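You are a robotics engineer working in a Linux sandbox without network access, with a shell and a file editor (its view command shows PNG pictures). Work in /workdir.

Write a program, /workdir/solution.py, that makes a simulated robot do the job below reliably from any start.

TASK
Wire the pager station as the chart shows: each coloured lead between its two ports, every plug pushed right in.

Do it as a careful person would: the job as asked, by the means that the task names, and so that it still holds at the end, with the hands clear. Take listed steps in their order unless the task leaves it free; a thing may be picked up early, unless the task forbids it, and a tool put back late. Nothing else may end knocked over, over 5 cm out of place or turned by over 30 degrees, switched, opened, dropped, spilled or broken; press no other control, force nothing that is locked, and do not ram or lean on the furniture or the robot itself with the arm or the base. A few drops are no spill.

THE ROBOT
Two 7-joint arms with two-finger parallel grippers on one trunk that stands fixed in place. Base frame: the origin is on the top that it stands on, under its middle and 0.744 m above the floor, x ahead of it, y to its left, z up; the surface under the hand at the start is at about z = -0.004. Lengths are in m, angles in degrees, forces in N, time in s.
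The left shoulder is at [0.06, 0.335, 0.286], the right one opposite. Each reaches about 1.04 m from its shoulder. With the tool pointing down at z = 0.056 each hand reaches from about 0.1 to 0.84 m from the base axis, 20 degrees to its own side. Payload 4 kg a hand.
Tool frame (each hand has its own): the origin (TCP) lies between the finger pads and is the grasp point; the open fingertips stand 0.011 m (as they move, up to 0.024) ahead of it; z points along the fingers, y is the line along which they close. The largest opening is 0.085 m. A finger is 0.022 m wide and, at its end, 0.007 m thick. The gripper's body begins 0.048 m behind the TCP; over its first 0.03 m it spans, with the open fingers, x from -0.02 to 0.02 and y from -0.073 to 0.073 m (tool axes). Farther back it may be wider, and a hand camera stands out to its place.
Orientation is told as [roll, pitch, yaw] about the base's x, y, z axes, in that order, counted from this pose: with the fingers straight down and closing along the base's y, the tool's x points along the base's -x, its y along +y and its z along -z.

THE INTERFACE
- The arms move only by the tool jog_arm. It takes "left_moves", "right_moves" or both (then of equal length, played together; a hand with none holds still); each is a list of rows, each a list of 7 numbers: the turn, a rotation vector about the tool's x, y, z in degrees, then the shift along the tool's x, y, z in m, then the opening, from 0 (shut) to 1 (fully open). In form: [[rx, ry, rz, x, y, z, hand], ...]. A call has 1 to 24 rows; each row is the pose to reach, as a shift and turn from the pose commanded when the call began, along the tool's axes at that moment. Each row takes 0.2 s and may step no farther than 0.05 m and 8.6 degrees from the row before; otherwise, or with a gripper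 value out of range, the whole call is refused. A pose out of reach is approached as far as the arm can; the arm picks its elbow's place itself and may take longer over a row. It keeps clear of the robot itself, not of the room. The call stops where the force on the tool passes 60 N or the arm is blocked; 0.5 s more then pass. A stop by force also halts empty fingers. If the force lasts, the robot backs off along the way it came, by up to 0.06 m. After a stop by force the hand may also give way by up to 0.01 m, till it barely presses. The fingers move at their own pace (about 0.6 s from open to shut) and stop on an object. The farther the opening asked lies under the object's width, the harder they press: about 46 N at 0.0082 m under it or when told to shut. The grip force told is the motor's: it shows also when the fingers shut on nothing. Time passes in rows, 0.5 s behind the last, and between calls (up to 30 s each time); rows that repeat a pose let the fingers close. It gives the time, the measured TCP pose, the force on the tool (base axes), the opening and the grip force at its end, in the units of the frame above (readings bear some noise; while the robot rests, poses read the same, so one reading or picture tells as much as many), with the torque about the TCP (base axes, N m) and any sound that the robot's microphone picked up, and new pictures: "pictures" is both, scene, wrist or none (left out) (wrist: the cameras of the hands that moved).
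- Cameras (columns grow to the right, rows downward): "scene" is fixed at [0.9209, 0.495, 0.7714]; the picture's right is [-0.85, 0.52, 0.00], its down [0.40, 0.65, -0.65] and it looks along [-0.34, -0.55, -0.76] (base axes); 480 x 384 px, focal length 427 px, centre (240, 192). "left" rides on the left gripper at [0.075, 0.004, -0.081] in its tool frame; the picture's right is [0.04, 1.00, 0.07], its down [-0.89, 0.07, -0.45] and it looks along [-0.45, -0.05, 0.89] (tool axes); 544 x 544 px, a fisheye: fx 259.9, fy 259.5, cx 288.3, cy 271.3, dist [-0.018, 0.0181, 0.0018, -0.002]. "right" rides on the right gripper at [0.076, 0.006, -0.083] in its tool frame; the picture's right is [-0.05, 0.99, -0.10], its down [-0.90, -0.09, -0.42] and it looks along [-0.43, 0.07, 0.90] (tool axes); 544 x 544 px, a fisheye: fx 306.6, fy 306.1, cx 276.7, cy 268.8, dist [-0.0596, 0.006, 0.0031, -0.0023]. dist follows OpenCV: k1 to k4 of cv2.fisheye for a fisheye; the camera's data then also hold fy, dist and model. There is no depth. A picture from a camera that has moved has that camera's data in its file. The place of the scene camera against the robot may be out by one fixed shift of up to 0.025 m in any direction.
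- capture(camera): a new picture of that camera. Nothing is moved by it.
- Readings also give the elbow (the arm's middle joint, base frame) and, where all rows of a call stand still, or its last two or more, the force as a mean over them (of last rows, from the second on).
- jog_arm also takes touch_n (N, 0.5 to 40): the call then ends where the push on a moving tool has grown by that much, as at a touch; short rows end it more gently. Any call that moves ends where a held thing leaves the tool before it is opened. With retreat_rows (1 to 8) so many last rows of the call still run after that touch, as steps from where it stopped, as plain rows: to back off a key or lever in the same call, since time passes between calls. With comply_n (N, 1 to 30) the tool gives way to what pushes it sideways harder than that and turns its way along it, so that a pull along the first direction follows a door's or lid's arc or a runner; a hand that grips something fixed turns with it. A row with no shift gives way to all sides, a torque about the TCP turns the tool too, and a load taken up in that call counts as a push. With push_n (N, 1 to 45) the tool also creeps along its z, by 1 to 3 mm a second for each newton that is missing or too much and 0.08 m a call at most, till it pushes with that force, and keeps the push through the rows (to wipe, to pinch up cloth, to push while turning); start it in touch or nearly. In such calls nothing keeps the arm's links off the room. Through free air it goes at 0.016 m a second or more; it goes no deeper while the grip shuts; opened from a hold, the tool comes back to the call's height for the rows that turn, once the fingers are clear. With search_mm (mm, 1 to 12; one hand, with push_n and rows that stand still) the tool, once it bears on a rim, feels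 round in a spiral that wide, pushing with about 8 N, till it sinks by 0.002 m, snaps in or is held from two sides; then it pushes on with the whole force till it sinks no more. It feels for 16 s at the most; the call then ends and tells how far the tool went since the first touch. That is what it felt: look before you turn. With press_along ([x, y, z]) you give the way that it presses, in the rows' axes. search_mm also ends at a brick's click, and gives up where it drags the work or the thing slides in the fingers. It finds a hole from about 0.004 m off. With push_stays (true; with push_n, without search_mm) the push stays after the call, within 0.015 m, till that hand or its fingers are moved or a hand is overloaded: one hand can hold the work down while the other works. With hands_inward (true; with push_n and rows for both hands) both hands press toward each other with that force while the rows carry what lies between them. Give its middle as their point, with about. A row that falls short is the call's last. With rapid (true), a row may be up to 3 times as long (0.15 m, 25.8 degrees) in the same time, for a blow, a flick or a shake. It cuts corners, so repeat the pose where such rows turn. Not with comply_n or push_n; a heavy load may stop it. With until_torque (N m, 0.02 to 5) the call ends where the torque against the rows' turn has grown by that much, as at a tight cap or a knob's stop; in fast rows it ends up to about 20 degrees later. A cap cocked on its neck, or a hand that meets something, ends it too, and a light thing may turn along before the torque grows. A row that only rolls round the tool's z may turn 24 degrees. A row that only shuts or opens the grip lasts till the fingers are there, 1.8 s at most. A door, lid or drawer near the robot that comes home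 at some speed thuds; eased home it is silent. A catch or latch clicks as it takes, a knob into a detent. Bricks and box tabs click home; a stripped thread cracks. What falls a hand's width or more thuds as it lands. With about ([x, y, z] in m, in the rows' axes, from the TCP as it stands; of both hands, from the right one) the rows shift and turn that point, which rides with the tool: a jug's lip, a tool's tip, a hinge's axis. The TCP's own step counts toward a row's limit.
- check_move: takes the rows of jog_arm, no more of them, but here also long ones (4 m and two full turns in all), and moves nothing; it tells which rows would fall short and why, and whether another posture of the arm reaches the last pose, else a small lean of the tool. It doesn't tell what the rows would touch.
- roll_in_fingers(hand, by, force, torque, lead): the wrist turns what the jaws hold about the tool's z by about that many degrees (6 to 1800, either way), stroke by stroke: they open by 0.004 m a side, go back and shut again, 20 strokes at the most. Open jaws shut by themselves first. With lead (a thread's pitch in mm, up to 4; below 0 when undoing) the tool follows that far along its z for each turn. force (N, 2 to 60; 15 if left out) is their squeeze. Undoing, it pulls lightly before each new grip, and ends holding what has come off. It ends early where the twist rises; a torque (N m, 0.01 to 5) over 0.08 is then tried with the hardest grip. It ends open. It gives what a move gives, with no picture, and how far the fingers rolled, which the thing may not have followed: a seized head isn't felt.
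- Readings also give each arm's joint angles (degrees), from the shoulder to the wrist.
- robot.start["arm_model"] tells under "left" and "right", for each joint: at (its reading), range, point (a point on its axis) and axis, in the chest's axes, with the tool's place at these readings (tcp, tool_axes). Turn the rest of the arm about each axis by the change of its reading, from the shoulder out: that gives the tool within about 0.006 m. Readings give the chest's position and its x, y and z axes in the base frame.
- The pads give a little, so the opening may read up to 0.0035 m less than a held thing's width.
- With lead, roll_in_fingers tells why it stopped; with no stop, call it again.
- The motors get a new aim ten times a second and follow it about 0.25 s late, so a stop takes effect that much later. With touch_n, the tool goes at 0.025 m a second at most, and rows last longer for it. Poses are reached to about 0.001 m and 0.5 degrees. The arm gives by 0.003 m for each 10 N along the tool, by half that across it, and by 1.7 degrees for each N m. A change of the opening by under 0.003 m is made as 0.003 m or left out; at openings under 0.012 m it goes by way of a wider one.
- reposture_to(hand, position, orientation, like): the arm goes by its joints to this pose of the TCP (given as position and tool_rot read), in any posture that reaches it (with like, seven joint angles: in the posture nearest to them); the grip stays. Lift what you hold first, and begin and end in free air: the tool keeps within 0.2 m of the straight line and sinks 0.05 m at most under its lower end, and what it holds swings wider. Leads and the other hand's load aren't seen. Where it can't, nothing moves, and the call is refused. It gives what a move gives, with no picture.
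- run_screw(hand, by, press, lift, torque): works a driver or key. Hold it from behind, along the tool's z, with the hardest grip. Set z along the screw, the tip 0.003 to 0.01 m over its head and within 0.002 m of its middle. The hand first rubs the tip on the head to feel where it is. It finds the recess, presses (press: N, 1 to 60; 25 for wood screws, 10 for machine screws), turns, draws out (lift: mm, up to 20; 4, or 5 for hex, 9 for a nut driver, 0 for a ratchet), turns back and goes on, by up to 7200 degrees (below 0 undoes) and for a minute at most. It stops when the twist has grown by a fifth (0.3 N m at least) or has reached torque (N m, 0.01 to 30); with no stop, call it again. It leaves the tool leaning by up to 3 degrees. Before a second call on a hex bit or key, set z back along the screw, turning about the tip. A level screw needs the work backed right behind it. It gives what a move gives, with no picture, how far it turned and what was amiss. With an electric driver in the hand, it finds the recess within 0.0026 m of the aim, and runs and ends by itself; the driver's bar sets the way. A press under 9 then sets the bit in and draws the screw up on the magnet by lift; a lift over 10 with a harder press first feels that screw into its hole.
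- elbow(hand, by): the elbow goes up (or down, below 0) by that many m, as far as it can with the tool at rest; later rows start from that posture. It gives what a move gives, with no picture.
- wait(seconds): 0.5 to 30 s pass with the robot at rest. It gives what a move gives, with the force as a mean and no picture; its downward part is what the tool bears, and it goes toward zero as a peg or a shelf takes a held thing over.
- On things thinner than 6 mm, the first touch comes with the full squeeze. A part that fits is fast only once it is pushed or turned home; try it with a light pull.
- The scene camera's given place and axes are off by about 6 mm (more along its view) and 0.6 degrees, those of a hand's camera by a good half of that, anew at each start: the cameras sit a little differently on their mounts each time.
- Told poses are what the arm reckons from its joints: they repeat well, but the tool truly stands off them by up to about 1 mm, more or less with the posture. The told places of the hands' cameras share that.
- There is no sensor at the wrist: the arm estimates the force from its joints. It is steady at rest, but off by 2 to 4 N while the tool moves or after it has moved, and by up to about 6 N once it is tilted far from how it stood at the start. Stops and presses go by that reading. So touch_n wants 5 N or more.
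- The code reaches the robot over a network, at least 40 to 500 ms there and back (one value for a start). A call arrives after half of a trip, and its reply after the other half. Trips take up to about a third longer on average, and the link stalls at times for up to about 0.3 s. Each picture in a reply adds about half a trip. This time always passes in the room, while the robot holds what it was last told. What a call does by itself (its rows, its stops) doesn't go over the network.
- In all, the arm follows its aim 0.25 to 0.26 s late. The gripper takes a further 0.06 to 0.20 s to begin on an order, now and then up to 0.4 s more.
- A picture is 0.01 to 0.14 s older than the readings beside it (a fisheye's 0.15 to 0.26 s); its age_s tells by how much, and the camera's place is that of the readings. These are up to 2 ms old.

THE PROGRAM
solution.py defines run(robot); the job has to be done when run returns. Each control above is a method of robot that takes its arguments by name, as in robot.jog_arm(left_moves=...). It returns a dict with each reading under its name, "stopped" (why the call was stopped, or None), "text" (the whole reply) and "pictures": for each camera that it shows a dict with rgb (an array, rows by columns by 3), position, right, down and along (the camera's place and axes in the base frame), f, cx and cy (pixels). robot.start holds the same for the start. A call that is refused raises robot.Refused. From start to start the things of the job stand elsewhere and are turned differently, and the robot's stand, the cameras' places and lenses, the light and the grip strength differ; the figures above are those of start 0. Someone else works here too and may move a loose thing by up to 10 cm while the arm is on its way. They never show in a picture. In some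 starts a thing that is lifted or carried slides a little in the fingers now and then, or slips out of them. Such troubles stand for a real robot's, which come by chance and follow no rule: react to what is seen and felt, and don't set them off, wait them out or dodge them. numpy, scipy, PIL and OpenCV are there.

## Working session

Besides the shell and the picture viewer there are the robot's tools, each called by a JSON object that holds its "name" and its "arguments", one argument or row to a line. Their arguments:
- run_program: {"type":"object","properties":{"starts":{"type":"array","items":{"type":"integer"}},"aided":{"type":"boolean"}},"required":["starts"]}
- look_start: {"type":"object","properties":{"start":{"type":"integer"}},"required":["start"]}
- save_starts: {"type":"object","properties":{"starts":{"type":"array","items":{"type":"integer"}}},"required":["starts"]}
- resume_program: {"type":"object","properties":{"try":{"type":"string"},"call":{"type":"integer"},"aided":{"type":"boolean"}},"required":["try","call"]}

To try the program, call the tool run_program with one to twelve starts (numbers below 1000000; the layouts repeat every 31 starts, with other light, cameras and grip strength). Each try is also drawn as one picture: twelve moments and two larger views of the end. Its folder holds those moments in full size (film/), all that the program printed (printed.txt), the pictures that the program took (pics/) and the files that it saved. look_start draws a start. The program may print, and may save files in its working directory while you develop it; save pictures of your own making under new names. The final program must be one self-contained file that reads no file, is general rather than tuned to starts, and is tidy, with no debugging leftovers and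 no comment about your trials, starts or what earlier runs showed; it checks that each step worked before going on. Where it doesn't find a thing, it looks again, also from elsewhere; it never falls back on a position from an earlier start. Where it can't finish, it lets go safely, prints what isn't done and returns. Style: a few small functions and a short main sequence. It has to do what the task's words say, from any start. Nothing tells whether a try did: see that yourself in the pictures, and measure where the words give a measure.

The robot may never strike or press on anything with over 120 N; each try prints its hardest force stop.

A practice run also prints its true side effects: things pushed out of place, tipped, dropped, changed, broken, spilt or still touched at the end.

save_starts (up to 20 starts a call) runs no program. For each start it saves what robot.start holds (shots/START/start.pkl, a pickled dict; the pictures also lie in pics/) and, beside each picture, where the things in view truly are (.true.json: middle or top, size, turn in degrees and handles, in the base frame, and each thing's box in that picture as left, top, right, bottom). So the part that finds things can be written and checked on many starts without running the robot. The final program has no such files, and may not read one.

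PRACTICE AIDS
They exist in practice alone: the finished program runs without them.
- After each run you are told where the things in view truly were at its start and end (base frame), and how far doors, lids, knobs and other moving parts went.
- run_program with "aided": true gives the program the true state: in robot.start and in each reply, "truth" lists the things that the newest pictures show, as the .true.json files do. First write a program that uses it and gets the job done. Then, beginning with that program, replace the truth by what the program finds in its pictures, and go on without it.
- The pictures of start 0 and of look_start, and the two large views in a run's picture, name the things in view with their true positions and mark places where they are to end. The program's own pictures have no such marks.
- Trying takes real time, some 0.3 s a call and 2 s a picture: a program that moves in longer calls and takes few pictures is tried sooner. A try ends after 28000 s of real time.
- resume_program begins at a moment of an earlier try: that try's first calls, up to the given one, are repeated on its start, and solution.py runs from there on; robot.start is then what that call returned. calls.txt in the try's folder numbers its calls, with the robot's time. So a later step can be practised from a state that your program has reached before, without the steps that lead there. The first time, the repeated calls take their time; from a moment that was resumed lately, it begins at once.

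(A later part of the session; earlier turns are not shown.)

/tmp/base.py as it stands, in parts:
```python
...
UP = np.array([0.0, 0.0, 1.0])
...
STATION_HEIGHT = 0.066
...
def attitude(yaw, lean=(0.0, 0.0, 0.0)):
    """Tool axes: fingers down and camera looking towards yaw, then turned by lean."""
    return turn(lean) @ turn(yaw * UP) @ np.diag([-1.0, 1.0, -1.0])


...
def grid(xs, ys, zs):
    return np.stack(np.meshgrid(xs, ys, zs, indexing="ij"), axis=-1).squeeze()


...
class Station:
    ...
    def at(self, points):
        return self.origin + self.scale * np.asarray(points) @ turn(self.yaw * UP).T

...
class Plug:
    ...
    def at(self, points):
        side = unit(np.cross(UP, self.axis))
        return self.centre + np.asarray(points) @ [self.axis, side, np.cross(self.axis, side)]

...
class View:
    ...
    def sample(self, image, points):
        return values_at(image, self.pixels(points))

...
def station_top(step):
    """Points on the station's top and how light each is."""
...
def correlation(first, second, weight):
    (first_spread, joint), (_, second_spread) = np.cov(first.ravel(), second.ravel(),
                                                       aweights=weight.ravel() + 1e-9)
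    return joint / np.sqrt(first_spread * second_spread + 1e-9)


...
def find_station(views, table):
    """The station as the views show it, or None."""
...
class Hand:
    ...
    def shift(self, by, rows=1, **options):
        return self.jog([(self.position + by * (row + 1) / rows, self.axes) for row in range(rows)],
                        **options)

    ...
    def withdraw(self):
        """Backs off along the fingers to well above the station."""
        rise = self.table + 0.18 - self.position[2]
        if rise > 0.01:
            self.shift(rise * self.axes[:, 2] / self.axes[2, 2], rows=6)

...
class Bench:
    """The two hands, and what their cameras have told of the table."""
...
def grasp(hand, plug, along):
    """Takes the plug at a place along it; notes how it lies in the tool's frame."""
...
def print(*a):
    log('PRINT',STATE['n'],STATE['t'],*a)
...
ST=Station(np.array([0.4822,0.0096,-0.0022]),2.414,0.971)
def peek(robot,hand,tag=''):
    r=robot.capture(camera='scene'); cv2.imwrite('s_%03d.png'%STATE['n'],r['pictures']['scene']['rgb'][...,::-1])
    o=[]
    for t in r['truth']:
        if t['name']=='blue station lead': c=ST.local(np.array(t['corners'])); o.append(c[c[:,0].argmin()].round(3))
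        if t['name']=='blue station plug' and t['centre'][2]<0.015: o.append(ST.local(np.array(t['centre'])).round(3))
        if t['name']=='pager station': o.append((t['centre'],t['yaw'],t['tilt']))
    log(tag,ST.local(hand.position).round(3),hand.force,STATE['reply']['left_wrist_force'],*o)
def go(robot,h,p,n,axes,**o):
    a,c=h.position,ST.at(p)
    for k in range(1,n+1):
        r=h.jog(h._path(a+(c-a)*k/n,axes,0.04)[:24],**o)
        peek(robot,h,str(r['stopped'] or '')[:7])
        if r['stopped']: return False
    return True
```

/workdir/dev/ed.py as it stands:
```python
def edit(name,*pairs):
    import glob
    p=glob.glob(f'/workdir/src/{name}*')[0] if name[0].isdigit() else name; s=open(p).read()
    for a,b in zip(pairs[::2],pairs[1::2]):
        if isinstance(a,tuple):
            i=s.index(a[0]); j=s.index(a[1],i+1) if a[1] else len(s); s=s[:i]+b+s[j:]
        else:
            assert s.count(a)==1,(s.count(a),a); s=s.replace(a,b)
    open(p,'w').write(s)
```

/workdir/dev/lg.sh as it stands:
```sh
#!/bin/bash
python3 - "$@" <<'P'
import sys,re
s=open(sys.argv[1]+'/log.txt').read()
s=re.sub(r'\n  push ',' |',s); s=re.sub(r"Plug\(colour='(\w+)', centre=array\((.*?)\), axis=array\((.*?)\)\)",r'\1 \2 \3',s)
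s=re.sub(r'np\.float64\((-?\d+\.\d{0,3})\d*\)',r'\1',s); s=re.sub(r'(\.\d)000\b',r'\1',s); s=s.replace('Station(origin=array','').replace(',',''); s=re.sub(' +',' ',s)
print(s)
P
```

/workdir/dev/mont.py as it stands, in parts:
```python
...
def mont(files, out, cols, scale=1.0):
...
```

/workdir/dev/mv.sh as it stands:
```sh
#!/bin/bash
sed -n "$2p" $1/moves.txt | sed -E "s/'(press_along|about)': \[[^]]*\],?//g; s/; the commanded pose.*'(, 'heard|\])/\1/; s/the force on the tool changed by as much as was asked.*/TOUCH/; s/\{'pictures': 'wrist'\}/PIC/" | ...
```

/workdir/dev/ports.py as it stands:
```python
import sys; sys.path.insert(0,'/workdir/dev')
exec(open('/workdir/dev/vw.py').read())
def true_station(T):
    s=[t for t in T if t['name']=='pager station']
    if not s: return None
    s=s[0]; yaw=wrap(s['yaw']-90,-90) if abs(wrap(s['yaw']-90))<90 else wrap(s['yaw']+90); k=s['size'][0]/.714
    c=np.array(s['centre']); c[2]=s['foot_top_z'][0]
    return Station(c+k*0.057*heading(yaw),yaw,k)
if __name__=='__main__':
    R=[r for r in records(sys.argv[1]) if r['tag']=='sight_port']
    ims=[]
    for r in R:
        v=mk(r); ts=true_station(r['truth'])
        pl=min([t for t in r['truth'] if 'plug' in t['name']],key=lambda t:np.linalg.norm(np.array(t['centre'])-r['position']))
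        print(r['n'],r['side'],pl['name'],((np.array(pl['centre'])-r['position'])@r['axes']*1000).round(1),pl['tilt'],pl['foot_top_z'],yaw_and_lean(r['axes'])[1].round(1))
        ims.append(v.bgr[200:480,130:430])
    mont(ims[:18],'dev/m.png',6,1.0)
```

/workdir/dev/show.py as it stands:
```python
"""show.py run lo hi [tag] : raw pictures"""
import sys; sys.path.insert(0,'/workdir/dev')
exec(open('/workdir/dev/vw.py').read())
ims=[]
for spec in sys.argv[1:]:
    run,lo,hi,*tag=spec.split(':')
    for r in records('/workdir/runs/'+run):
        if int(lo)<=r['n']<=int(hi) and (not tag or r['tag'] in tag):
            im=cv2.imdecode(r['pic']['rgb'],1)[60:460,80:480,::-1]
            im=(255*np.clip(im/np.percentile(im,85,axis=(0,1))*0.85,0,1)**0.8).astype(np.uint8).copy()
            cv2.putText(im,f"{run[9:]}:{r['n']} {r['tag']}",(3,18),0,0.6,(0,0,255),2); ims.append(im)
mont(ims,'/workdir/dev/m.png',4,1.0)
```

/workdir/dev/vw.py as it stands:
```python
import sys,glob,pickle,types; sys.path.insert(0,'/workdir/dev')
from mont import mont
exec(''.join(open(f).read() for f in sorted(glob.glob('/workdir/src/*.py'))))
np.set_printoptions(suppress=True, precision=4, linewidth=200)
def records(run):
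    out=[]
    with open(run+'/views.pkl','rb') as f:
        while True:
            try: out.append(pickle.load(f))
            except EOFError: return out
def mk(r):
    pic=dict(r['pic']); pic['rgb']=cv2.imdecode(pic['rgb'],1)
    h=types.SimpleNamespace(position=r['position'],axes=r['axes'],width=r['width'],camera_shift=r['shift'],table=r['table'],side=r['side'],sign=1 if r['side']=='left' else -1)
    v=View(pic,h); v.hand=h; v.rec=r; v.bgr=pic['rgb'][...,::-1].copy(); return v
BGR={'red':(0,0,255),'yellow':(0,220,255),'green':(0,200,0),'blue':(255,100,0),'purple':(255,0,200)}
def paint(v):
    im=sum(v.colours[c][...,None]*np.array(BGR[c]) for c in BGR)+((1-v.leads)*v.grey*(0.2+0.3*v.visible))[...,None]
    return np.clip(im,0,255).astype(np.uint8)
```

```bash
cd /workdir; tr -s ' ' < runs/022_start43/log.txt
```

```text
 [ 0.15 -0.088 0.035] [-3.1 -2.6 0.4] [1.1, 0.3, 0.0] [-0.035 -0.14 0.002] [ 0.158 -0.089 0.017] [ 0.16 -0.13 0.006] ([0.429, 0.006, 0.059], 92.0, 0)
 [ 0.161 -0.099 0.039] [-0.6 -1.1 0. ] [12.1, 0.5, -7.2] [-0.039 -0.111 0.002] [ 0.16 -0.13 0.006] ([0.429, 0.006, 0.059], 92.0, 0)
 [ 0.16 -0.143 0.041] [-3. -0.4 -0.2] [12.3, 0.4, -7.1] [-0.038 -0.137 0.002] [ 0.16 -0.13 0.006] ([0.429, 0.006, 0.059], 92.0, 0)
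 [ 0.146 -0.185 0.04 ] [-3.9 0.6 0.1] [12.2, 0.4, -7.0] [-0.038 -0.137 0.002] [ 0.16 -0.13 0.006] ([0.429, 0.006, 0.059], 92.0, 0)
 [ 0.123 -0.221 0.039] [-4.1 2.9 -1.2] [12.2, 0.4, -6.9] [-0.041 -0.133 0.002] [ 0.16 -0.13 0.006] ([0.429, 0.006, 0.059], 92.0, 0)
 [ 0.102 -0.244 0.04 ] [-5.9 6.9 -1.8] [12.2, 0.5, -6.8] [-0.042 -0.129 0.002] [ 0.16 -0.13 0.006] ([0.428, 0.006, 0.059], 92.0, 1)
 [ 0.093 -0.26 0.039] [-8.5 11.8 -2.1] [12.1, 0.4, -6.8] [-0.04 -0.133 0.002] [ 0.16 -0.131 0.006] ([0.428, 0.006, 0.059], 92.0, 0)
 [ 0.099 -0.271 0.04 ] [-10.9 14.7 -2.3] [12.1, -1.4, -5.3] [-0.034 -0.139 0.002] [ 0.16 -0.131 0.006] ([0.429, 0.004, 0.059], 92.0, 0)
 [ 0.145 -0.249 0.039] [-16.5 12.7 -2.3] [13.5, -2.2, -4.0] [-0.027 -0.145 0.002] [ 0.16 -0.131 0.006] ([0.431, 0.002, 0.059], 93.0, 0)
 [ 0.188 -0.212 0.039] [-21.2 8.3 -2.6] [13.9, -1.7, -2.9] [-0.017 -0.145 0.002] [ 0.158 -0.132 0.005] ([0.433, 0.001, 0.059], 94.0, 0)
 [ 0.223 -0.164 0.04 ] [-23.8 3.1 -3.1] [16.3, -0.2, -3.4] [-0.008 -0.113 0.002] [ 0.153 -0.137 0.005] ([0.435, 0.001, 0.059], 94.0, 0)
 [ 0.242 -0.105 0.04 ] [-22.5 -2.9 -2.6] [15.4, 0.7, -3.6] [-0.006 -0.112 0.002] [ 0.148 -0.143 0.005] ([0.437, 0.002, 0.059], 95.0, 0)
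```

```bash
cd /workdir && cp /tmp/base.py solution.py; cat >> solution.py <<'E'
def run(robot):
    b=Bench(robot); h=b.right; h.opening=0; l=b.left; l.opening=0; l.table=h.table=-0.0022
    axes=attitude(ST.yaw,-10*ST.along)
    go(robot,h,[0.152,-0.088,0.035],1,axes)
    l.shift(0.01*ST.outward); l.withdraw()
    grasp(l,Plug('yellow',np.array([0.4935,0.0975,0.032]),-ST.outward),-0.001)
    for k in range(5):
        l.shift(0.004*UP,rows=2); peek(robot,l,'lift')
    go(robot,h,[0.25,-0.088,0.04],5,axes,touch_n=25)
E
```

```text
(no output)
```

{"name": "resume_program", "arguments": {
  "try": "017_start43",
  "call": 236,
  "aided": true
}}

```text
start 43: the program ran to its end; ended at 609 s after 28 calls; force stops 0; side effects: ps blue lead a is still touched; ps yellow lead b is still touched; picture: runs/023_start43/film.png
truly, at the start (base frame, m): blue station lead middle [0.526, -0.104, 0.001]; blue station plug middle [0.638, -0.07, 0.004], turned 97.0 degrees; blue station plug middle [0.642, -0.11, 0.004], turned 96.0 degrees; green station lead middle [0.603, -0.111, 0.002]; green station plug middle [0.705, -0.058, 0.003], turned -67.0 degrees; green station plug middle [0.721, -0.095, 0.003], turned -66.0 degrees; red station lead middle [0.685, -0.342, 0.001]; red station plug middle [0.751, -0.247, 0.004], turned 132.0 degrees; red station plug middle [0.779, -0.277, 0.004], turned 132.0 degrees; yellow station lead middle [0.516, 0.167, 0.001]; yellow station plug middle [0.623, 0.209, 0.004], turned -77.0 degrees; yellow station plug middle [0.632, 0.171, 0.004], turned -76.0 degrees; purple station lead middle [0.508, 0.352, 0.001]; purple station plug middle [0.612, 0.396, 0.004], turned -78.0 degrees; purple station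 plug middle [0.62, 0.357, 0.004], turned -87.0 degrees; pager station middle [0.433, 0.006, 0.059], turned 93.0 degrees
truly, at the end (base frame, m): blue station lead middle [0.586, -0.066, 0.003]; blue station plug middle [0.736, -0.067, 0.019], turned 31.0 degrees; blue station plug middle [0.643, -0.11, 0.004], turned 97.0 degrees; green station lead middle [0.593, -0.131, 0.023]; green station plug middle [0.496, -0.073, 0.043], turned 80.0 degrees; green station plug middle [0.5, -0.194, 0.042], turned 80.0 degrees; red station lead middle [0.685, -0.342, 0.001]; red station plug middle [0.751, -0.247, 0.004], turned 132.0 degrees; red station plug middle [0.779, -0.277, 0.004], turned 132.0 degrees; yellow station lead middle [0.59, 0.116, 0.02]; yellow station plug middle [0.488, 0.163, 0.043], turned -5.0 degrees; yellow station plug middle [0.491, 0.097, 0.042], turned 87.0 degrees; purple station lead middle [0.589, 0.278, 0.021]; purple station plug middle [0.486, 0.215, 0.043], turned 91.0 degrees; pager station middle [0.423, 0.005, 0.063], turned 92.0 degrees; wiring chart middle [0.224, 0.02, 0.131], turned 95.0 degrees
```

```bash
cd /workdir; tr -s ' ' < runs/023_start43/log.txt
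```

```text
 [ 0.15 -0.088 0.035] [-3.1 -2.6 0.4] [1.1, 0.3, 0.0] [-0.035 -0.14 0.002] [ 0.158 -0.089 0.017] [ 0.16 -0.13 0.006] ([0.429, 0.006, 0.059], 92.0, 0)
grasp -0.0010 Plug(colour='yellow', centre=array([-0.0013, 0. , 0.018 ]), axis=array([-1. , 0. , -0.0035])) 0.0104 [ 0. -0.6 -0.2]
lift [0.017 0.09 0.054] [ 2.4 0.6 -5.8] [2.4, 0.6, -5.8] [-0.037 -0.103 0.002] [ 0.159 -0.089 0.017] [ 0.16 -0.13 0.006] ([0.429, 0.006, 0.059], 92.0, 0)
lift [0.016 0.09 0.055] [ 4.1 -0.9 -15.3] [4.1, -0.9, -15.3] [-0.039 -0.107 0.002] [ 0.16 -0.089 0.017] [ 0.16 -0.13 0.006] ([0.428, 0.006, 0.059], 92.0, 1)
lift [0.016 0.09 0.058] [ 3. -1.4 -18.9] [3.0, -1.4, -18.9] [-0.033 -0.102 0.003] [ 0.159 -0.089 0.017] [ 0.16 -0.129 0.006] ([0.427, 0.005, 0.06], 92.0, 2)
lift [0.015 0.09 0.061] [ -0.9 0.4 -20.2] [-0.9, 0.4, -20.2] [-0.033 -0.102 0.003] [ 0.159 -0.089 0.017] [ 0.16 -0.13 0.006] ([0.425, 0.005, 0.061], 92.0, 3)
lift [0.013 0.09 0.064] [ -2.6 -0.4 -22.6] [-2.6, -0.4, -22.6] [-0.033 -0.102 0.003] [ 0.159 -0.089 0.017] [ 0.16 -0.13 0.006] ([0.423, 0.005, 0.062], 92.0, 5)
 [ 0.172 -0.088 0.036] [-0.3 -2. -0.3] [-2.7, -0.3, -22.2] [-0.02 -0.136 0.003] [ 0.16 -0.13 0.006] ([0.423, 0.005, 0.063], 92.0, 5)
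 [ 0.19 -0.088 0.037] [ 0.1 -1.8 -0.5] [-2.8, -0.3, -22.1] [-0.007 -0.129 0.002] [ 0.16 -0.13 0.006] ([0.423, 0.005, 0.063], 92.0, 6)
 [ 0.21 -0.088 0.037] [ 0.3 -2.9 -0.4] [-2.7, -0.3, -22.1] [ 0.005 -0.115 0.002] [ 0.16 -0.13 0.006] ([0.423, 0.005, 0.063], 92.0, 6)
 [ 0.23 -0.088 0.04 ] [ 0.7 -2.5 0.5] [-2.7, -0.3, -22.1] [ 0.022 -0.111 0.002] [ 0.16 -0.13 0.006] ([0.423, 0.005, 0.063], 92.0, 6)
 [ 0.25 -0.088 0.04 ] [ 0.4 -2.8 -0.5] [-2.8, -0.4, -22.1] [ 0.034 -0.102 0.002] [ 0.16 -0.13 0.006] ([0.423, 0.005, 0.063], 92.0, 6)
```

```bash
cd /workdir && dev/mv.sh runs/017_start43 381,387 330; dev/mv.sh runs/017_start43 413,428 200;  dev/mv.sh runs/017_start43 452,455 330; dev/mv.sh runs/017_start43 483,492 130
```

```text
381 r n=3 [ 0.5244 -0.0623 0.05 ] err=[-0.3 -0.1 0.3] [0.2, 0.7, -171.8] F=[8.5 0.7 0.1] w=0.0104  {'push_n': 23, 'search_mm': 7, } ['the right tool went since the first touch: [-0.0003, 0.0, 0.0003]', 'stops so far: 2']
382 r n=1 [ 0.5243 -0.063 0.05 ] err=[ 3.9 1. -0. ] [0.1, 0.3, -173.6] F=[14.2 3.8 0.6] w=0.0104   ['stops so far: 2']
383 r n=1 [ 0.5243 -0.063 0.0501] err=[ 4. -0.2 -0. ] [0.0, 0.7, -173.5] F=[20.7 4.8 -0.1] w=0.0104   ['stops so far: 2']
384 r n=1 [ 0.5242 -0.0631 0.05 ] err=[ 3.8 -0.9 -0.1] [-0.1, 0.3, -173.5] F=[25.5 4.1 -1.7] w=0.0104   ['stops so far: 2']
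385 r n=1 [ 0.5242 -0.0631 0.05 ] err=[ 1. -0.4 0.3] [-0.1, 0.2, -173.5] F=[27.8 4.5 -2.9] w=0.0104   ['stops so far: 2']
386 r n=1 [ 0.5243 -0.0631 0.0498] err=[-0.2 -0.6 0.4] [0.1, -0.4, -173.6] F=[25.7 2.2 -1. ] w=0.0104   ['stops so far: 2']
387 r n=1 [ 0.5242 -0.0631 0.0499] err=[0.8 0.8 0.3] [-0.1, -0.1, -173.6] F=[27.1 3.7 -2.1] w=0.0104   ['stops so far: 2']
413 r n=1 [ 0.5183 -0.0648 0.0503] err=[-1.6 -0.7 -0.2] [0.3, 1.4, -173.3] F=[33.1 5.6 -0.8] w=0.0104   ['stops so far: 2']
414 r n=2 [ 0.5194 -0.0644 0.0495] err=[-19.1 -2.8 -0.7] [1.3, -1.7, -172.5] F=[-1.3 -3.1 8.1] w=0.0104  ['stops so far: 2']
415 r n=1 [ 0.5193 -0.0648 0.0498] err=[-4.1 -0.9 0.3] [0.1, -0.8, -173.4] F=[-4.9 -2.6 9.3] w=0.0104   ['stops so far: 2']
416 r n=1 [ 0.52 -0.0645 0.0499] err=[-1.9 -0.5 -0.1] [0.0, -0.1, -173.2] F=[-8.4 -4.1 11. ] w=0.0104   ['stops so far: 2']
417 r n=1 [ 0.5206 -0.0648 0.0497] err=[ 0.1 -0.2 -0.8] [-0.1, -0.5, -173.5] F=[-7.7 -4.7 10.7] w=0.01   ['stops so far: 2']
418 r n=1 [ 0.521 -0.0648 0.0499] err=[-0.5 0.4 -0.3] [0.1, -0.1, -173.7] F=[-7.6 -4.6 9.2] w=0.01   ['stops so far: 2']
419 r n=1 [ 0.5218 -0.0648 0.0499] err=[-0.2 0.4 -0.2] [-0.3, 0.0, -173.6] F=[-7.9 -3.2 9. ] w=0.01   ['stops so far: 2']
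420 r n=1 [ 0.525 -0.0641 0.0501] err=[2.4 0.2 0. ] [-0.1, 0.4, -173.3] F=[-3.3 -0.5 5.2] w=0.01   ['stops so far: 2']
421 r n=1 [ 0.5314 -0.0616 0.0468] err=[ 2.8 0.4 -2.7] [0.2, 0.3, -173.4] F=[ 0.9 -0.3 -0.7] w=0.0104   ['heard: pop', 'stops so far: 2']
422 r n=1 [ 0.5348 -0.0606 0.0441] err=[-0.6 -1.2 -0.9] [-0.2, 0.0, -173.7] F=[ 0.6 -2.4 -0.9] w=0.01   ['stops so far: 2']
423 r n=1 [ 0.5389 -0.0592 0.0422] err=[ 0.1 0.4 -0.1] [0.0, 0.0, -173.6] F=[ 1.1 -1.6 -0.1] w=0.01   ['stops so far: 2']
424 r n=1 [ 0.5428 -0.0576 0.0402] err=[-0.1 0.2 -0.4] [0.2, -0.4, -173.1] F=[ 0.3 -0.8 -0.7] w=0.01   ['stops so far: 2']
425 l n=6 [0.4584 0.0839 0.1576] err=[ 0.1 -0.6 -20.3] [20.4, -0.2, -173.6] F=[ 0.9 1.5 -0.8] w=0.0  ['stops so far: 2']
426 r n=2 [ 0.5428 -0.0575 0.0403] err=[-0.2 0.6 0.2] [0.2, -0.4, -173.1] F=[ 0.3 -0.9 -0.7] w=0.01  ['stops so far: 2']
427 r n=2 [ 0.5427 -0.0573 0.0973] err=[-0.1 0.2 -0.3] [0.2, -0.4, -173.1] F=[ 1. -0.3 -1.7] w=0.01  {'touch_n': 11} ['stops so far: 2']
428 l n=6 [0.4574 0.091 0.1773] err=[-0.2 -0.4 -0.6] [20.4, -0.2, -173.6] F=[ 0.7 0.9 -0.1] w=0.0  ['stops so far: 2']
452 r n=1 [ 0.5372 -0.1853 0.0499] err=[ 4.1 3.5 -0.4] [-0.5, 1.1, -175.4] F=[16.2 -4.1 -0.1] w=0.0104   ['stops so far: 2']
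453 r n=1 [ 0.5372 -0.1854 0.0498] err=[ 4. 2. -0.1] [-0.2, 1.1, -175.5] F=[22.3 -0.3 -0.6] w=0.0104   ['stops so far: 2']
454 r n=1 [ 0.5351 -0.1861 0.05 ] err=[ 1.9 -0.9 0.3] [0.0, 0.8, -175.7] F=[25.7 -1.8 -2.1] w=0.0104   ['stops so far: 2']
455 r n=1 [ 0.5351 -0.186 0.0497] err=[2. 0.8 0.1] [0.0, 0.2, -175.2] F=[28.1 -1.9 -0.7] w=0.0104   ['stops so far: 2']
483 r n=1 [ 0.5305 -0.1867 0.05 ] err=[1.2 0.8 0.7] [-0.1, 1.1, -175.1] F=[30.4 -0.5 -2.1] w=0.0104   ['stops so far: 3']
484 r n=2 [ 0.5319 -0.1863 0.0488] err=[-16.2 -1. -0.8] [0.2, -1.4, -175.0] F=[ 2.2 -3.5 6.1] w=0.0104  ['stops so far: 3']
485 r n=1 [ 0.5319 -0.1865 0.049 ] err=[-4. -0.6 0.2] [0.1, -0.9, -175.5] F=[-2.8 -3.8 7.8] w=0.0104   ['stops so far: 3']
486 r n=1 [ 0.532 -0.1866 0.0492] err=[-1.7 -0.3 -0.1] [-0.1, 0.0, -175.7] F=[-4.8 -3.8 6.1] w=0.0104   ['stops so far: 3']
487 r n=1 [ 0.532 -0.1864 0.0493] err=[-0.6 0. 0.1] [0.2, 0.1, -175.4] F=[-6.5 -3.9 6.7] w=0.0104   ['stops so far: 3']
488 r n=1 [ 0.532 -0.1864 0.0493] err=[ 0.4 -0.1 -0.1] [0.1, 0.1, -175.4] F=[-6.3 -4.1 6.9] w=0.0104   ['stops so far: 3']
489 r n=1 [ 0.5319 -0.1866 0.0498] err=[ 0.2 -0.2 0.3] [-0.4, 0.8, -175.2] F=[-4.5 -3.6 6.5] w=0.0104   ['stops so far: 3']
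490 r n=1 [ 0.5321 -0.1865 0.0496] err=[-0.6 -0.2 -0.3] [0.3, 0.3, -175.6] F=[-6. -5. 6.9] w=0.0104   ['stops so far: 3']
491 r n=1 [ 0.5321 -0.1865 0.0496] err=[ 0.1 0.5 -0.2] [0.3, 0.4, -175.6] F=[-6. -5. 7.6] w=0.0104   ['stops so far: 3']
492 r n=1 [ 0.5322 -0.1866 0.0494] err=[ 0.2 0.4 -0.5] [-0.2, 0.0, -175.5] F=[-4. -3.9 5.4] w=0.0104   ['stops so far: 3']
```

```bash
cd /workdir && cat > dev/stn.py <<'E'
import sys; sys.path.insert(0,'/workdir/dev')
__name__='x'
exec(open('/workdir/dev/ports.py').read())
from multiprocessing import Pool
import time
def one(run):
    R=[r for r in records(run) if r['tag']=='survey']; out=[]
    for a,b in list(zip(R[::2],R[1::2]))[:14]:
        ts=true_station(a['truth']+b['truth'])
        if not ts: continue
        V=[mk(a),mk(b)]; M={}
        global maximise
        mx=maximise
        def spy(*x):
            r=mx(*x); M['m']=r[1]; M['p']=r[0]; return r
        maximise=spy; t=time.process_time()
        s=find_station(V,ts.origin[2]); maximise=mx
        pts,_=station_top(0.005)
        vis=[round(float(v.sample(v.visible,ts.at(pts)).mean()),2) for v in V]
        e=np.r_[(M['p'][:2]-ts.origin[:2])*1000,M['p'][2]-ts.yaw,100*(M['p'][3]-ts.scale)]
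        out.append((b['n'],s is not None,round(M['m'],2),vis,e.round(1),round(time.process_time()-t,1)))
    return run,out
import __main__; __main__.one=one; one.__module__='__main__'
for run,out in Pool(8).map(one,sum([sorted(glob.glob('/workdir/runs/'+a)) for a in sys.argv[1:]],[])):
    good=[o for o in out if o[1] and abs(o[4][:2]).max()<9]
    print(run[-11:],len(good),'of',len(out),'match',min(o[2] for o in good),max(o[2] for o in good),'err',np.abs([o[4] for o in good]).max(axis=0),'vis',min(min(o[3]) for o in good),'cpu',good[0][5])
    for o in out:
        if not any(o is g for g in good): print('   ',*o)
E
python3 dev/stn.py '017*'; dev/lg.sh runs/017_start56 | head -24 | cut -c1-150
```

```text
017_start36 14 of 14 match 0.77 0.88 err [8.2 1.8 1.5 0.4] vis 0.36 cpu 1.4
017_start43 14 of 14 match 0.77 0.9 err [3.9 4.9 0.6 0.3] vis 0.11 cpu 1.5
017_start48 12 of 12 match 0.68 0.82 err [3.8 3.  0.6 0.9] vis 0.59 cpu 1.6
017_start51 14 of 14 match 0.71 0.9 err [1.7 3.7 0.4 0.4] vis 0.44 cpu 1.5
017_start53 14 of 14 match 0.72 0.86 err [4.4 5.4 0.3 0.3] vis 0.34 cpu 1.7
017_start56 10 of 14 match 0.75 0.87 err [2.9 1.9 0.4 0.2] vis 0.3 cpu 1.3
    47 True 0.76 [0.71, 0.5] [-205.7 -108.8  -43.4    4.1] 3.0
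    110 True 0.77 [0.72, 0.46] [-205.4 -107.1  -43.5    3.2] 4.7
    158 True 0.75 [0.73, 0.48] [-204.7 -108.9  -43.1    3.9] 2.9
    210 True 0.77 [0.72, 0.48] [-192.8 -114.8  -40.7    4.3] 2.7
017_start57 14 of 14 match 0.79 0.91 err [2.3 1.9 0.3 0.2] vis 0.26 cpu 1.5
017_start61 14 of 14 match 0.75 0.86 err [1.6 3.3 0.4 0.2] vis 0.34 cpu 1.7
survey n 6 t 15.3 ([0.5173 0.0751 0. ]) yaw=10.126 scale=0.954) []
calib left [ 0.7764 -4.0214 1.2657] -0.0088
calib right [-0.5908 1.5923 -1.1389] -0.0087
survey n 27 t 68.0 ([ 0.5141 0.0782 -0.0087]) yaw=10.186 scale=0.975) []
filled [0.0 0.0 0.0 0.0 0.0 1.0 0.0 0.0 0.0 0.0]
==== choose (red [0.5215 0.1177 0.0254] [-0.9842 -0.1769 -0. ] 5) cpu 0.0
fit red [0.5215 0.1177 0.0254] [-0.9842 -0.1769 -0. ] 0.0
PRINT 32 77.4 Looking again: the red plug is not where it was.
survey n 37 t 88.7 ([ 0.5134 0.0774 -0.0087]) yaw=10.189 scale=0.971) []
filled [0.0 0.0 0.0 0.05 0.0 1.0 0.0 0.0 0.0 0.0]
==== choose (red [0.5208 0.1167 0.0253] [-0.9842 -0.1769 -0. ] 5) cpu 0.0
fit red [0.5208 0.1167 0.0253] [-0.9842 -0.1769 -0. ] 0.0
PRINT 42 98.9 Looking again: the red plug is not where it was.
survey n 47 t 108.0 ([ 0.3105 -0.032 -0.0087]) yaw=-33.329 scale=1.012) []
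filled [0.05 0.0 0.0 0.0 0.0 0.0 0.0 0.0 0.0 0.0]
==== choose (yellow [ 0.7122 0.1787 -0.003 ] [ 0.9397 -0.342 0. ] 7) cpu 3.7
fit yellow [ 0.7114 0.1765 -0.0021] [ 0.9282 -0.3695 -0.0438] 0.7474
clutter [0.0 0.0]
grasp -0.0030 yellow [-0.003 0. 0.0204] [-1. -0. -0.0017] 0.0111 [0.2 0.3 0.2]
spot [0.186 0.27 0. ]
slide 1.3318 0.6342
port 7 None
slide 1.7014 0.7811
port 7 None
```

```bash
cd /workdir/dev && python3 - <<'E'
from ed import edit
edit('2',
'''        weights = [view.sample(view.visible, plane) + 1e-6 for view in views]
        greys = [view.sample(view.grey / view.grey.mean(), plane) for view in views]
        top = np.float32(np.average(greys, axis=0, weights=weights))
''','''        seen = sum(view.sample(view.visible, plane) for view in views)
        light = sum(view.sample(view.grey * view.visible, plane) / white for view, white in zip(views, whites))
        top = np.float32((light + 0.01 * lightness.mean()) / (seen + 0.01))
''',
'''    found = []
    for yaw in range(-36''','''    whites = [np.percentile(view.grey[view.visible > 0], 75) for view in views]
    found = []
    for yaw in range(-36''',
'''        return np.mean([correlation(view.sample(view.grey, top), lightness, view.sample(view.visible, top))
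                        for view in views])
''','''        seen = [view.sample(view.visible, top) for view in views]
        return sum(part.mean() * correlation(view.sample(view.grey, top), lightness, part)
                   for view, part in zip(views, seen)) / max(sum(seen).mean(), 0.7)
''')
E
cd ..; python3 dev/stn.py '017*' '016*' '015*'
```

```text
multiprocessing.pool.RemoteTraceback: 
"""
Traceback (most recent call last):
  File "/workdir/dev/stn.py", line 7, in one
    R=[r for r in records(run) if r['tag']=='survey']; out=[]
                  ~~~~~~~^^^^^
  File "<string>", line 7, in records
FileNotFoundError: [Errno 2] No such file or directory: '/workdir/runs/015_start26/views.pkl'
"""

The above exception was the direct cause of the following exception:

Traceback (most recent call last):
  File "/workdir/dev/stn.py", line 24, in <module>
    for run,out in Pool(8).map(one,sum([sorted(glob.glob('/workdir/runs/'+a)) for a in sys.argv[1:]],[])):
                   ~~~~~~~~~~~^^^^^^^^^^^^^^^^^^^^^^^^^^^^^^^^^^^^^^^^^^^^^^^^^^^^^^^^^^^^^^^^^^^^^^^^^^^
FileNotFoundError: [Errno 2] No such file or directory: '/workdir/runs/015_start26/views.pkl'
```

```bash
cd /workdir; python3 dev/stn.py '017*'; python3 dev/show.py 017_start51:0:60:read_chart 017_start{36,43,48,53,56,57,61}:0:30:read_chart; sed -i 's/\[60:460,80:480,::-1\]/[::1,::1,::-1]; im=cv2.resize(im,(400,400),interpolation=cv2.INTER_AREA) if FULL else im[60:460,80:480]/; s/^ims=\[\]/ims=[]; import os; FULL=os.environ.get("FULL")/' dev/show.py; FULL=1 python3 dev/show.py 017_start51:0:30:read_chart 017_start{36,43,48,53,56}:0:30:read_chart
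```

```text
017_start36 14 of 14 match 0.77 0.87 err [3.7 1.8 0.3 0.5] vis 0.36 cpu 1.2
017_start43 13 of 14 match 0.78 0.86 err [4.4 4.9 0.8 0.3] vis 0.22 cpu 1.4
    368 True 0.71 [0.39, 0.11] [14.   6.1  3.7  0.2] 1.2
017_start48 12 of 12 match 0.7 0.82 err [3.7 2.7 0.6 1.2] vis 0.59 cpu 1.3
017_start51 14 of 14 match 0.7 0.9 err [1.7 3.3 0.5 0.2] vis 0.44 cpu 1.4
017_start53 14 of 14 match 0.72 0.86 err [4.4 5.3 0.3 0.4] vis 0.34 cpu 1.5
017_start56 11 of 14 match 0.75 0.86 err [3.9 1.6 0.4 0.2] vis 0.3 cpu 1.3
    47 False 0.38 [0.71, 0.5] [130.7 -21.7 -33.8   3.2] 1.1
    110 False 0.39 [0.72, 0.46] [158.  -42.6 -43.4   5.7] 1.2
    210 True 0.76 [0.72, 0.48] [-17.5  -3.3  -4.4   0. ] 1.5
017_start57 14 of 14 match 0.8 0.88 err [3.3 1.9 0.7 0.3] vis 0.26 cpu 1.4
017_start61 14 of 14 match 0.75 0.86 err [1.6 3.2 0.5 0.4] vis 0.34 cpu 1.4
```

View /workdir/dev/m.png

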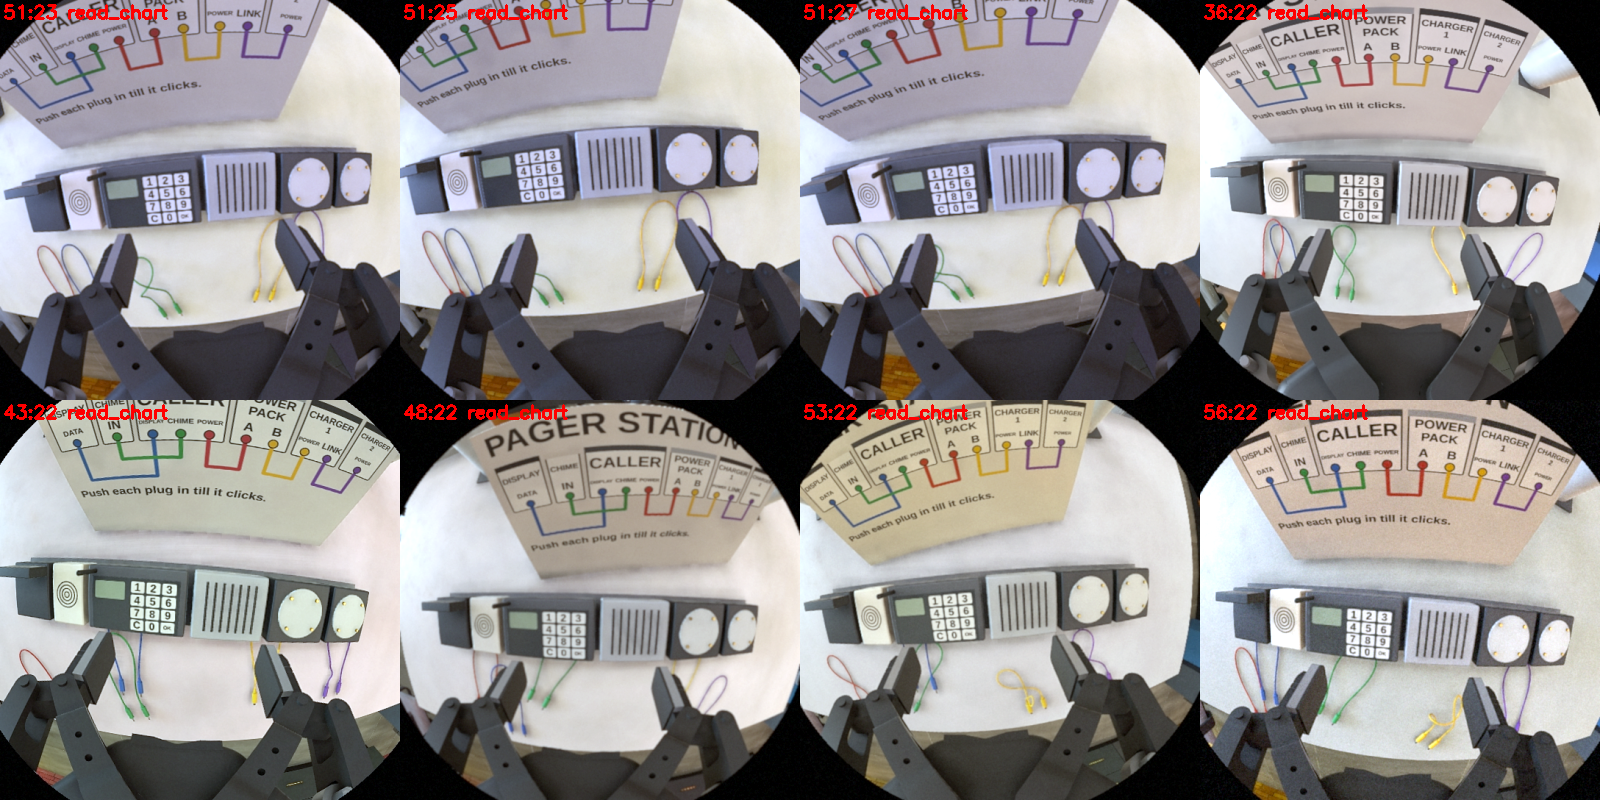

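```bash
cd /workdir; FULL=1 python3 dev/show.py 017_start56:41:47:survey 017_start56:209:210:survey 017_start48:26:27:survey
```

```text
(no output)
```

View /workdir/dev/m.png

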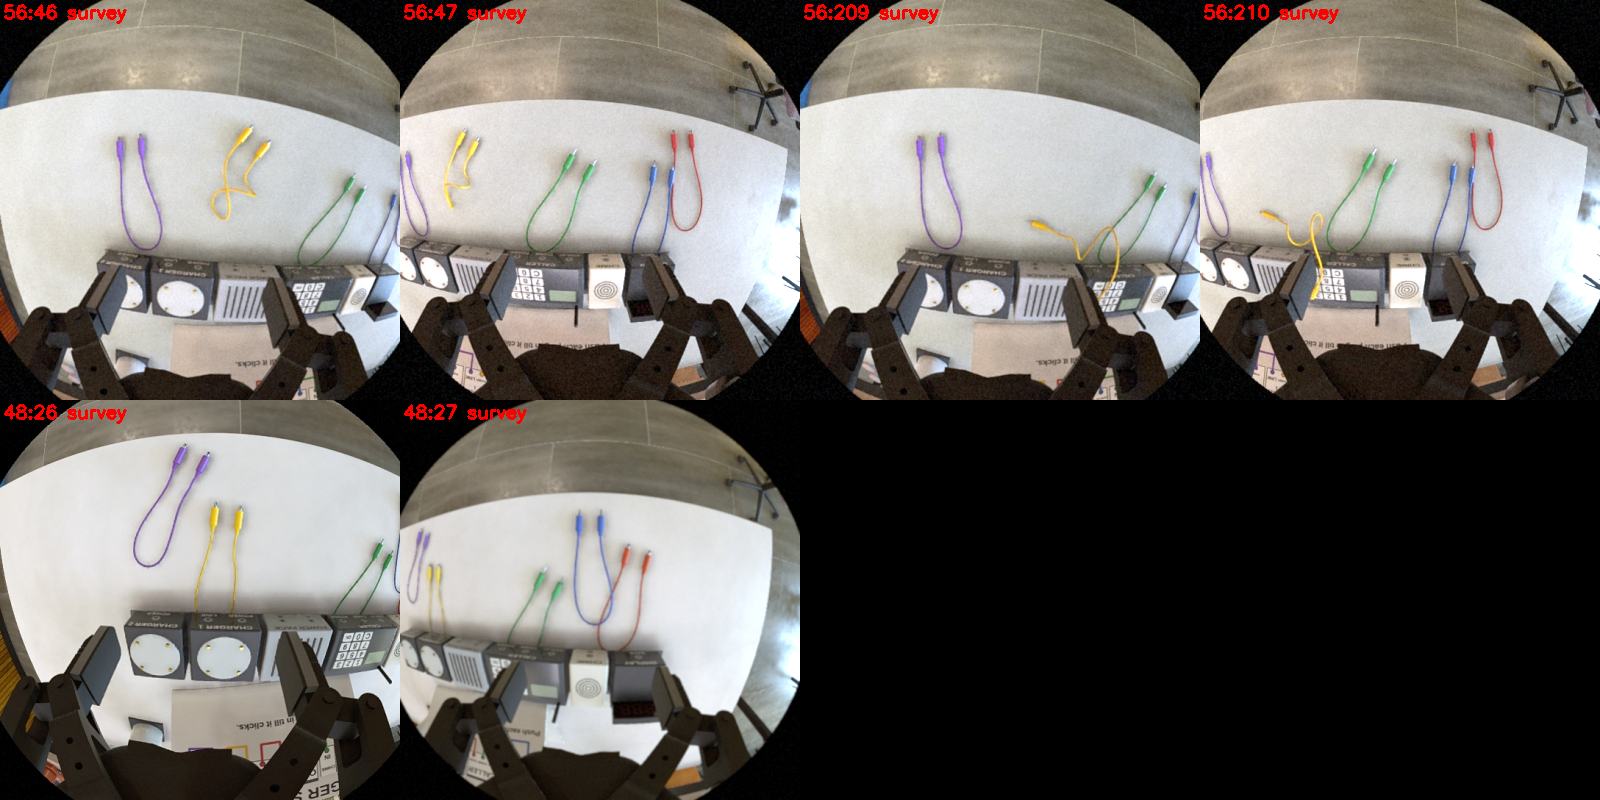

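```bash
cd /workdir/dev && python3 - <<'E'
from ed import edit
edit('2',
'''        _, match, _, (column, row) = cv2.minMaxLoc(cv2.matchTemplate(top, lightness, cv2.TM_CCOEFF_NORMED))
        found.append((match, Station(frame.at(area[row, column] - points[0, 0]), yaw)))
    return max(found''','''        misfit, _, (column, row), _ = cv2.minMaxLoc(cv2.matchTemplate(top, lightness, cv2.TM_SQDIFF))
        found.append((misfit, Station(frame.at(area[row, column] - points[0, 0]), yaw)))
    return min(found''')
E
cd ..; python3 dev/stn.py '017*'
```

```text
017_start36 13 of 14 match 0.79 0.87 err [2.7 1.8 0.2 0.2] vis 0.36 cpu 2.1
    314 True 0.77 [0.65, 0.5] [-9.9 -0.8 -2.  -0.5] 1.3
017_start43 13 of 14 match 0.78 0.86 err [4.4 4.9 0.8 0.3] vis 0.22 cpu 1.9
    368 True 0.71 [0.39, 0.11] [14.   6.   3.7  0.2] 1.9
017_start48 12 of 12 match 0.7 0.82 err [3.5 2.7 0.5 1.2] vis 0.59 cpu 1.6
017_start51 14 of 14 match 0.7 0.9 err [1.7 3.3 0.5 0.2] vis 0.44 cpu 2.0
017_start53 14 of 14 match 0.72 0.86 err [4.4 5.3 0.3 0.4] vis 0.34 cpu 2.0
017_start56 7 of 14 match 0.75 0.86 err [2.8 1.2 0.4 0.2] vis 0.31 cpu 1.7
    37 False 0.22 [0.62, 0.3] [-124.4 -117.   -27.6   -2.1] 2.3
    47 False 0.36 [0.71, 0.5] [ -59.4 -116.8  -14.9   -1.6] 2.5
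    90 False 0.23 [0.63, 0.32] [-266.1  -55.1  -58.5   -1.7] 3.2
    110 False 0.42 [0.72, 0.46] [-42.7 -70.5  -9.5 -14.1] 3.0
    158 False 0.35 [0.73, 0.48] [ -60.4 -117.   -15.1   -1.7] 2.5
    200 False 0.22 [0.62, 0.3] [-176.7 -107.8  -38.1   -0.8] 1.3
    210 False 0.34 [0.72, 0.48] [ -90.7 -122.8  -21.1   -0.1] 1.3
017_start57 14 of 14 match 0.8 0.88 err [3.3 1.9 0.7 0.3] vis 0.26 cpu 2.0
017_start61 10 of 14 match 0.75 0.86 err [1.6 3.2 0.3 0.3] vis 0.34 cpu 2.0
    141 False 0.32 [0.69, 0.52] [-59.8 -98.8 -15.9  -7.4] 2.5
    237 False 0.31 [0.69, 0.51] [ -58.  -101.5  -15.5   -6.7] 1.7
    255 False 0.62 [0.6, 0.35] [  36.  -133.8   -0.9    8.6] 1.7
    264 False 0.31 [0.69, 0.5] [ -56.2 -101.5  -15.2   -6.6] 1.5
```

```bash
cd /workdir && cat > /tmp/a.py <<'E'
import sys; sys.path.insert(0,'/workdir/dev')
__name__='x'
exec(open('/workdir/dev/ports.py').read())
ims=[]
for run,n in (('56',47),('56',37),('61',141),('48',27),('36',314)):
    R=[r for r in records('/workdir/runs/017_start'+run) if r['n'] in (n-1,n)]
    views=[mk(r) for r in R]; ts=true_station(R[0]['truth']+R[1]['truth'])
    plane=ts.at(grid(np.arange(-0.2,0.1,0.002),np.arange(-0.5,0.5,0.002),STATION_HEIGHT))
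    whites = [np.percentile(view.grey[view.visible > 0], 75) for view in views]
    seen = sum(view.sample(view.visible, plane) for view in views)
    light = sum(view.sample(view.grey * view.visible, plane) / white for view, white in zip(views, whites))
    top = np.float32((light + 0.01 * .45) / (seen + 0.01))
    ims.append(cv2.cvtColor(np.uint8(np.clip(top*200,0,255)),cv2.COLOR_GRAY2BGR))
im=np.full_like(ims[0],200); l=station_top(0.002)[1]; im[48:48+l.shape[0],78:78+l.shape[1]]=np.uint8(l*200)[...,None]; ims.append(im)
mont(ims,'/workdir/dev/m.png',3,1.0)
E
python3 /tmp/a.py
```

```text
(no output)
```

View /workdir/dev/m.png

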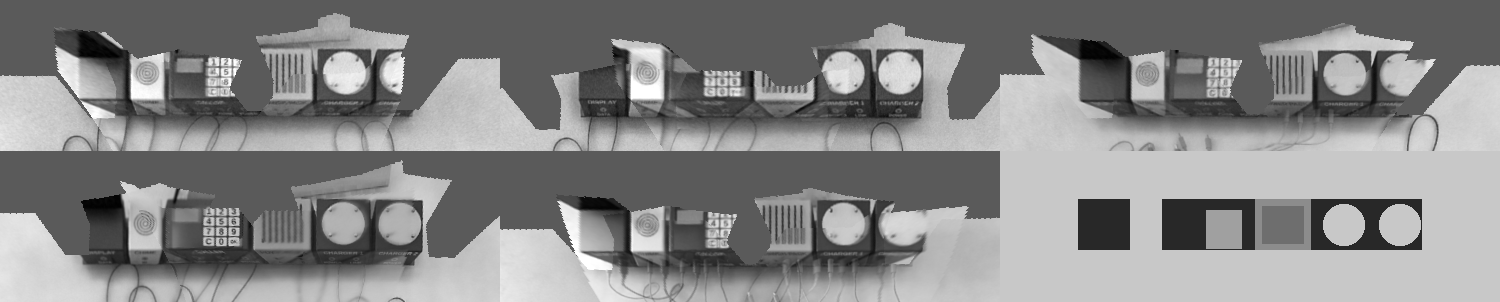

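```bash
cd /workdir/dev && python3 - <<'E'
from ed import edit
edit('2',
'''        misfit, _, (column, row), _ = cv2.minMaxLoc(cv2.matchTemplate(top, lightness, cv2.TM_SQDIFF))
        found.append((misfit, Station(frame.at(area[row, column] - points[0, 0]), yaw)))
    return min(found''',
'''        _, match, _, (column, row) = cv2.minMaxLoc(cv2.matchTemplate(top, pattern, cv2.TM_CCOEFF_NORMED))
        found.append((match, Station(frame.at(area[row, column] - points[0, 0]), yaw)))
    return max(found''',
'''    area = grid(np.arange(-0.25''','''    with_front = np.pad(lightness, ((0, 6), (0, 0)), "edge")
    pattern = np.pad(with_front, ((0, 7), (0, 0)), constant_values=0.85)
    area = grid(np.arange(-0.25''',
'np.arange(-0.25, 0.2, 0.005)','np.arange(-0.28, 0.25, 0.005)')
E
cd ..; python3 dev/stn.py '017*'
```

```text
017_start36 14 of 14 match 0.77 0.87 err [3.7 1.8 0.3 0.5] vis 0.36 cpu 1.2
017_start43 12 of 14 match 0.78 0.86 err [4.5 4.9 0.8 0.3] vis 0.22 cpu 1.4
    264 False 0.29 [0.55, 0.26] [  64.6 -162.   -17.2    1.7] 1.8
    368 True 0.71 [0.39, 0.11] [14.   6.1  3.7  0.2] 1.7
017_start48 12 of 12 match 0.7 0.82 err [3.7 2.6 0.6 1.2] vis 0.59 cpu 1.3
017_start51 14 of 14 match 0.7 0.9 err [1.6 3.3 0.5 0.2] vis 0.44 cpu 1.5
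017_start53 14 of 14 match 0.72 0.86 err [4.4 5.3 0.4 0.4] vis 0.34 cpu 1.2
017_start56 10 of 14 match 0.75 0.86 err [3.1 1.7 0.4 0.2] vis 0.3 cpu 1.3
    47 False 0.31 [0.71, 0.5] [  34.4 -391.8  -13.1    7.3] 2.3
    110 False 0.3 [0.72, 0.46] [  31.7 -393.7  -13.7    7.9] 1.6
    158 False 0.3 [0.73, 0.48] [  34.8 -391.5  -12.8    7. ] 1.7
    210 False 0.3 [0.72, 0.48] [  31.9 -393.5  -13.8    8.3] 1.9
017_start57 14 of 14 match 0.8 0.88 err [3.3 1.9 0.7 0.3] vis 0.26 cpu 1.5
017_start61 14 of 14 match 0.75 0.86 err [1.6 3.2 0.5 0.3] vis 0.34 cpu 1.5
```

```bash
cd /workdir && cat > /tmp/a.py <<'E'
import sys; sys.path.insert(0,'/workdir/dev')
exec(open('/workdir/dev/ports.py').read().split("if __name__")[0])
from multiprocessing import Pool
def margins(views,ts):
    points, lightness = station_top(0.005)
    wf = np.pad(lightness, ((0, 6), (0, 0)), "edge"); pat = np.pad(wf, ((0, 7), (0, 0)), constant_values=0.85)
    area = grid(np.arange(-0.28, 0.25, 0.005), np.arange(-0.7, 0.7, 0.005), STATION_HEIGHT)
    whites = [np.percentile(view.grey[view.visible > 0], 75) for view in views]
    res={}
    for yaw in range(-36, 37, 3):
        frame = Station(np.array([0.47, 0.0, 0.0]), yaw); plane = frame.at(area)
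        S=[(v.sample(v.visible,plane),v.sample(v.grey,plane)/w,np.linalg.norm(plane-v.position,axis=-1)) for v,w in zip(views,whites)]
        for pw in (0,8):
            W=[s[0]*(0.8/s[2])**pw for s in S]
            top=np.float32((sum(w*s[1] for w,s in zip(W,S))+0.0045)/(sum(W)+0.01))
            for nm,p in (('top',lightness),('front',pat)):
              for hp in (0,1):
                t,q=top,p
                if hp: t=top-cv2.blur(top,(31,1)); q=p-cv2.blur(p,(31,1))
                m=cv2.matchTemplate(t,q,cv2.TM_CCOEFF_NORMED)
                o=frame.at(area[:m.shape[0],:m.shape[1]]-points[0,0]); d=np.linalg.norm((o-ts.origin)[...,:2],axis=-1)
                ok=(d<0.03)&(abs(yaw-ts.yaw)<7)
                r=res.setdefault((pw,nm,hp),[-1,-1])
                if ok.any(): r[0]=max(r[0],m[ok].max())
                r[1]=max(r[1],m[~ok].max())
    return {k:a-b for k,(a,b) in res.items()}
def one(run):
    R=[r for r in records(run) if r['tag']=='survey']; out=[]
    for a,b in list(zip(R[::2],R[1::2]))[:14]:
        ts=true_station(a['truth']+b['truth'])
        if ts: out.append(margins([mk(a),mk(b)],ts))
    return out
O=sum(Pool(8).map(one,glob.glob('/workdir/runs/017*')),[])
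for k in O[0]: print(k,np.percentile([o[k] for o in O],[0,2,5,25,50]).round(3))
E
python3 /tmp/a.py
```

```text
(0, 'top', 0) [-0.071 -0.046  0.025  0.097  0.132]
(0, 'top', 1) [-0.01   0.007  0.015  0.07   0.081]
(0, 'front', 0) [-0.044 -0.031  0.006  0.085  0.11 ]
(0, 'front', 1) [-0.025 -0.01   0.016  0.072  0.085]
(8, 'top', 0) [-0.043 -0.036  0.037  0.106  0.129]
(8, 'top', 1) [-0.003  0.011  0.021  0.062  0.083]
(8, 'front', 0) [-0.012  0.002  0.006  0.088  0.111]
(8, 'front', 1) [0.018 0.026 0.03  0.067 0.088]
```

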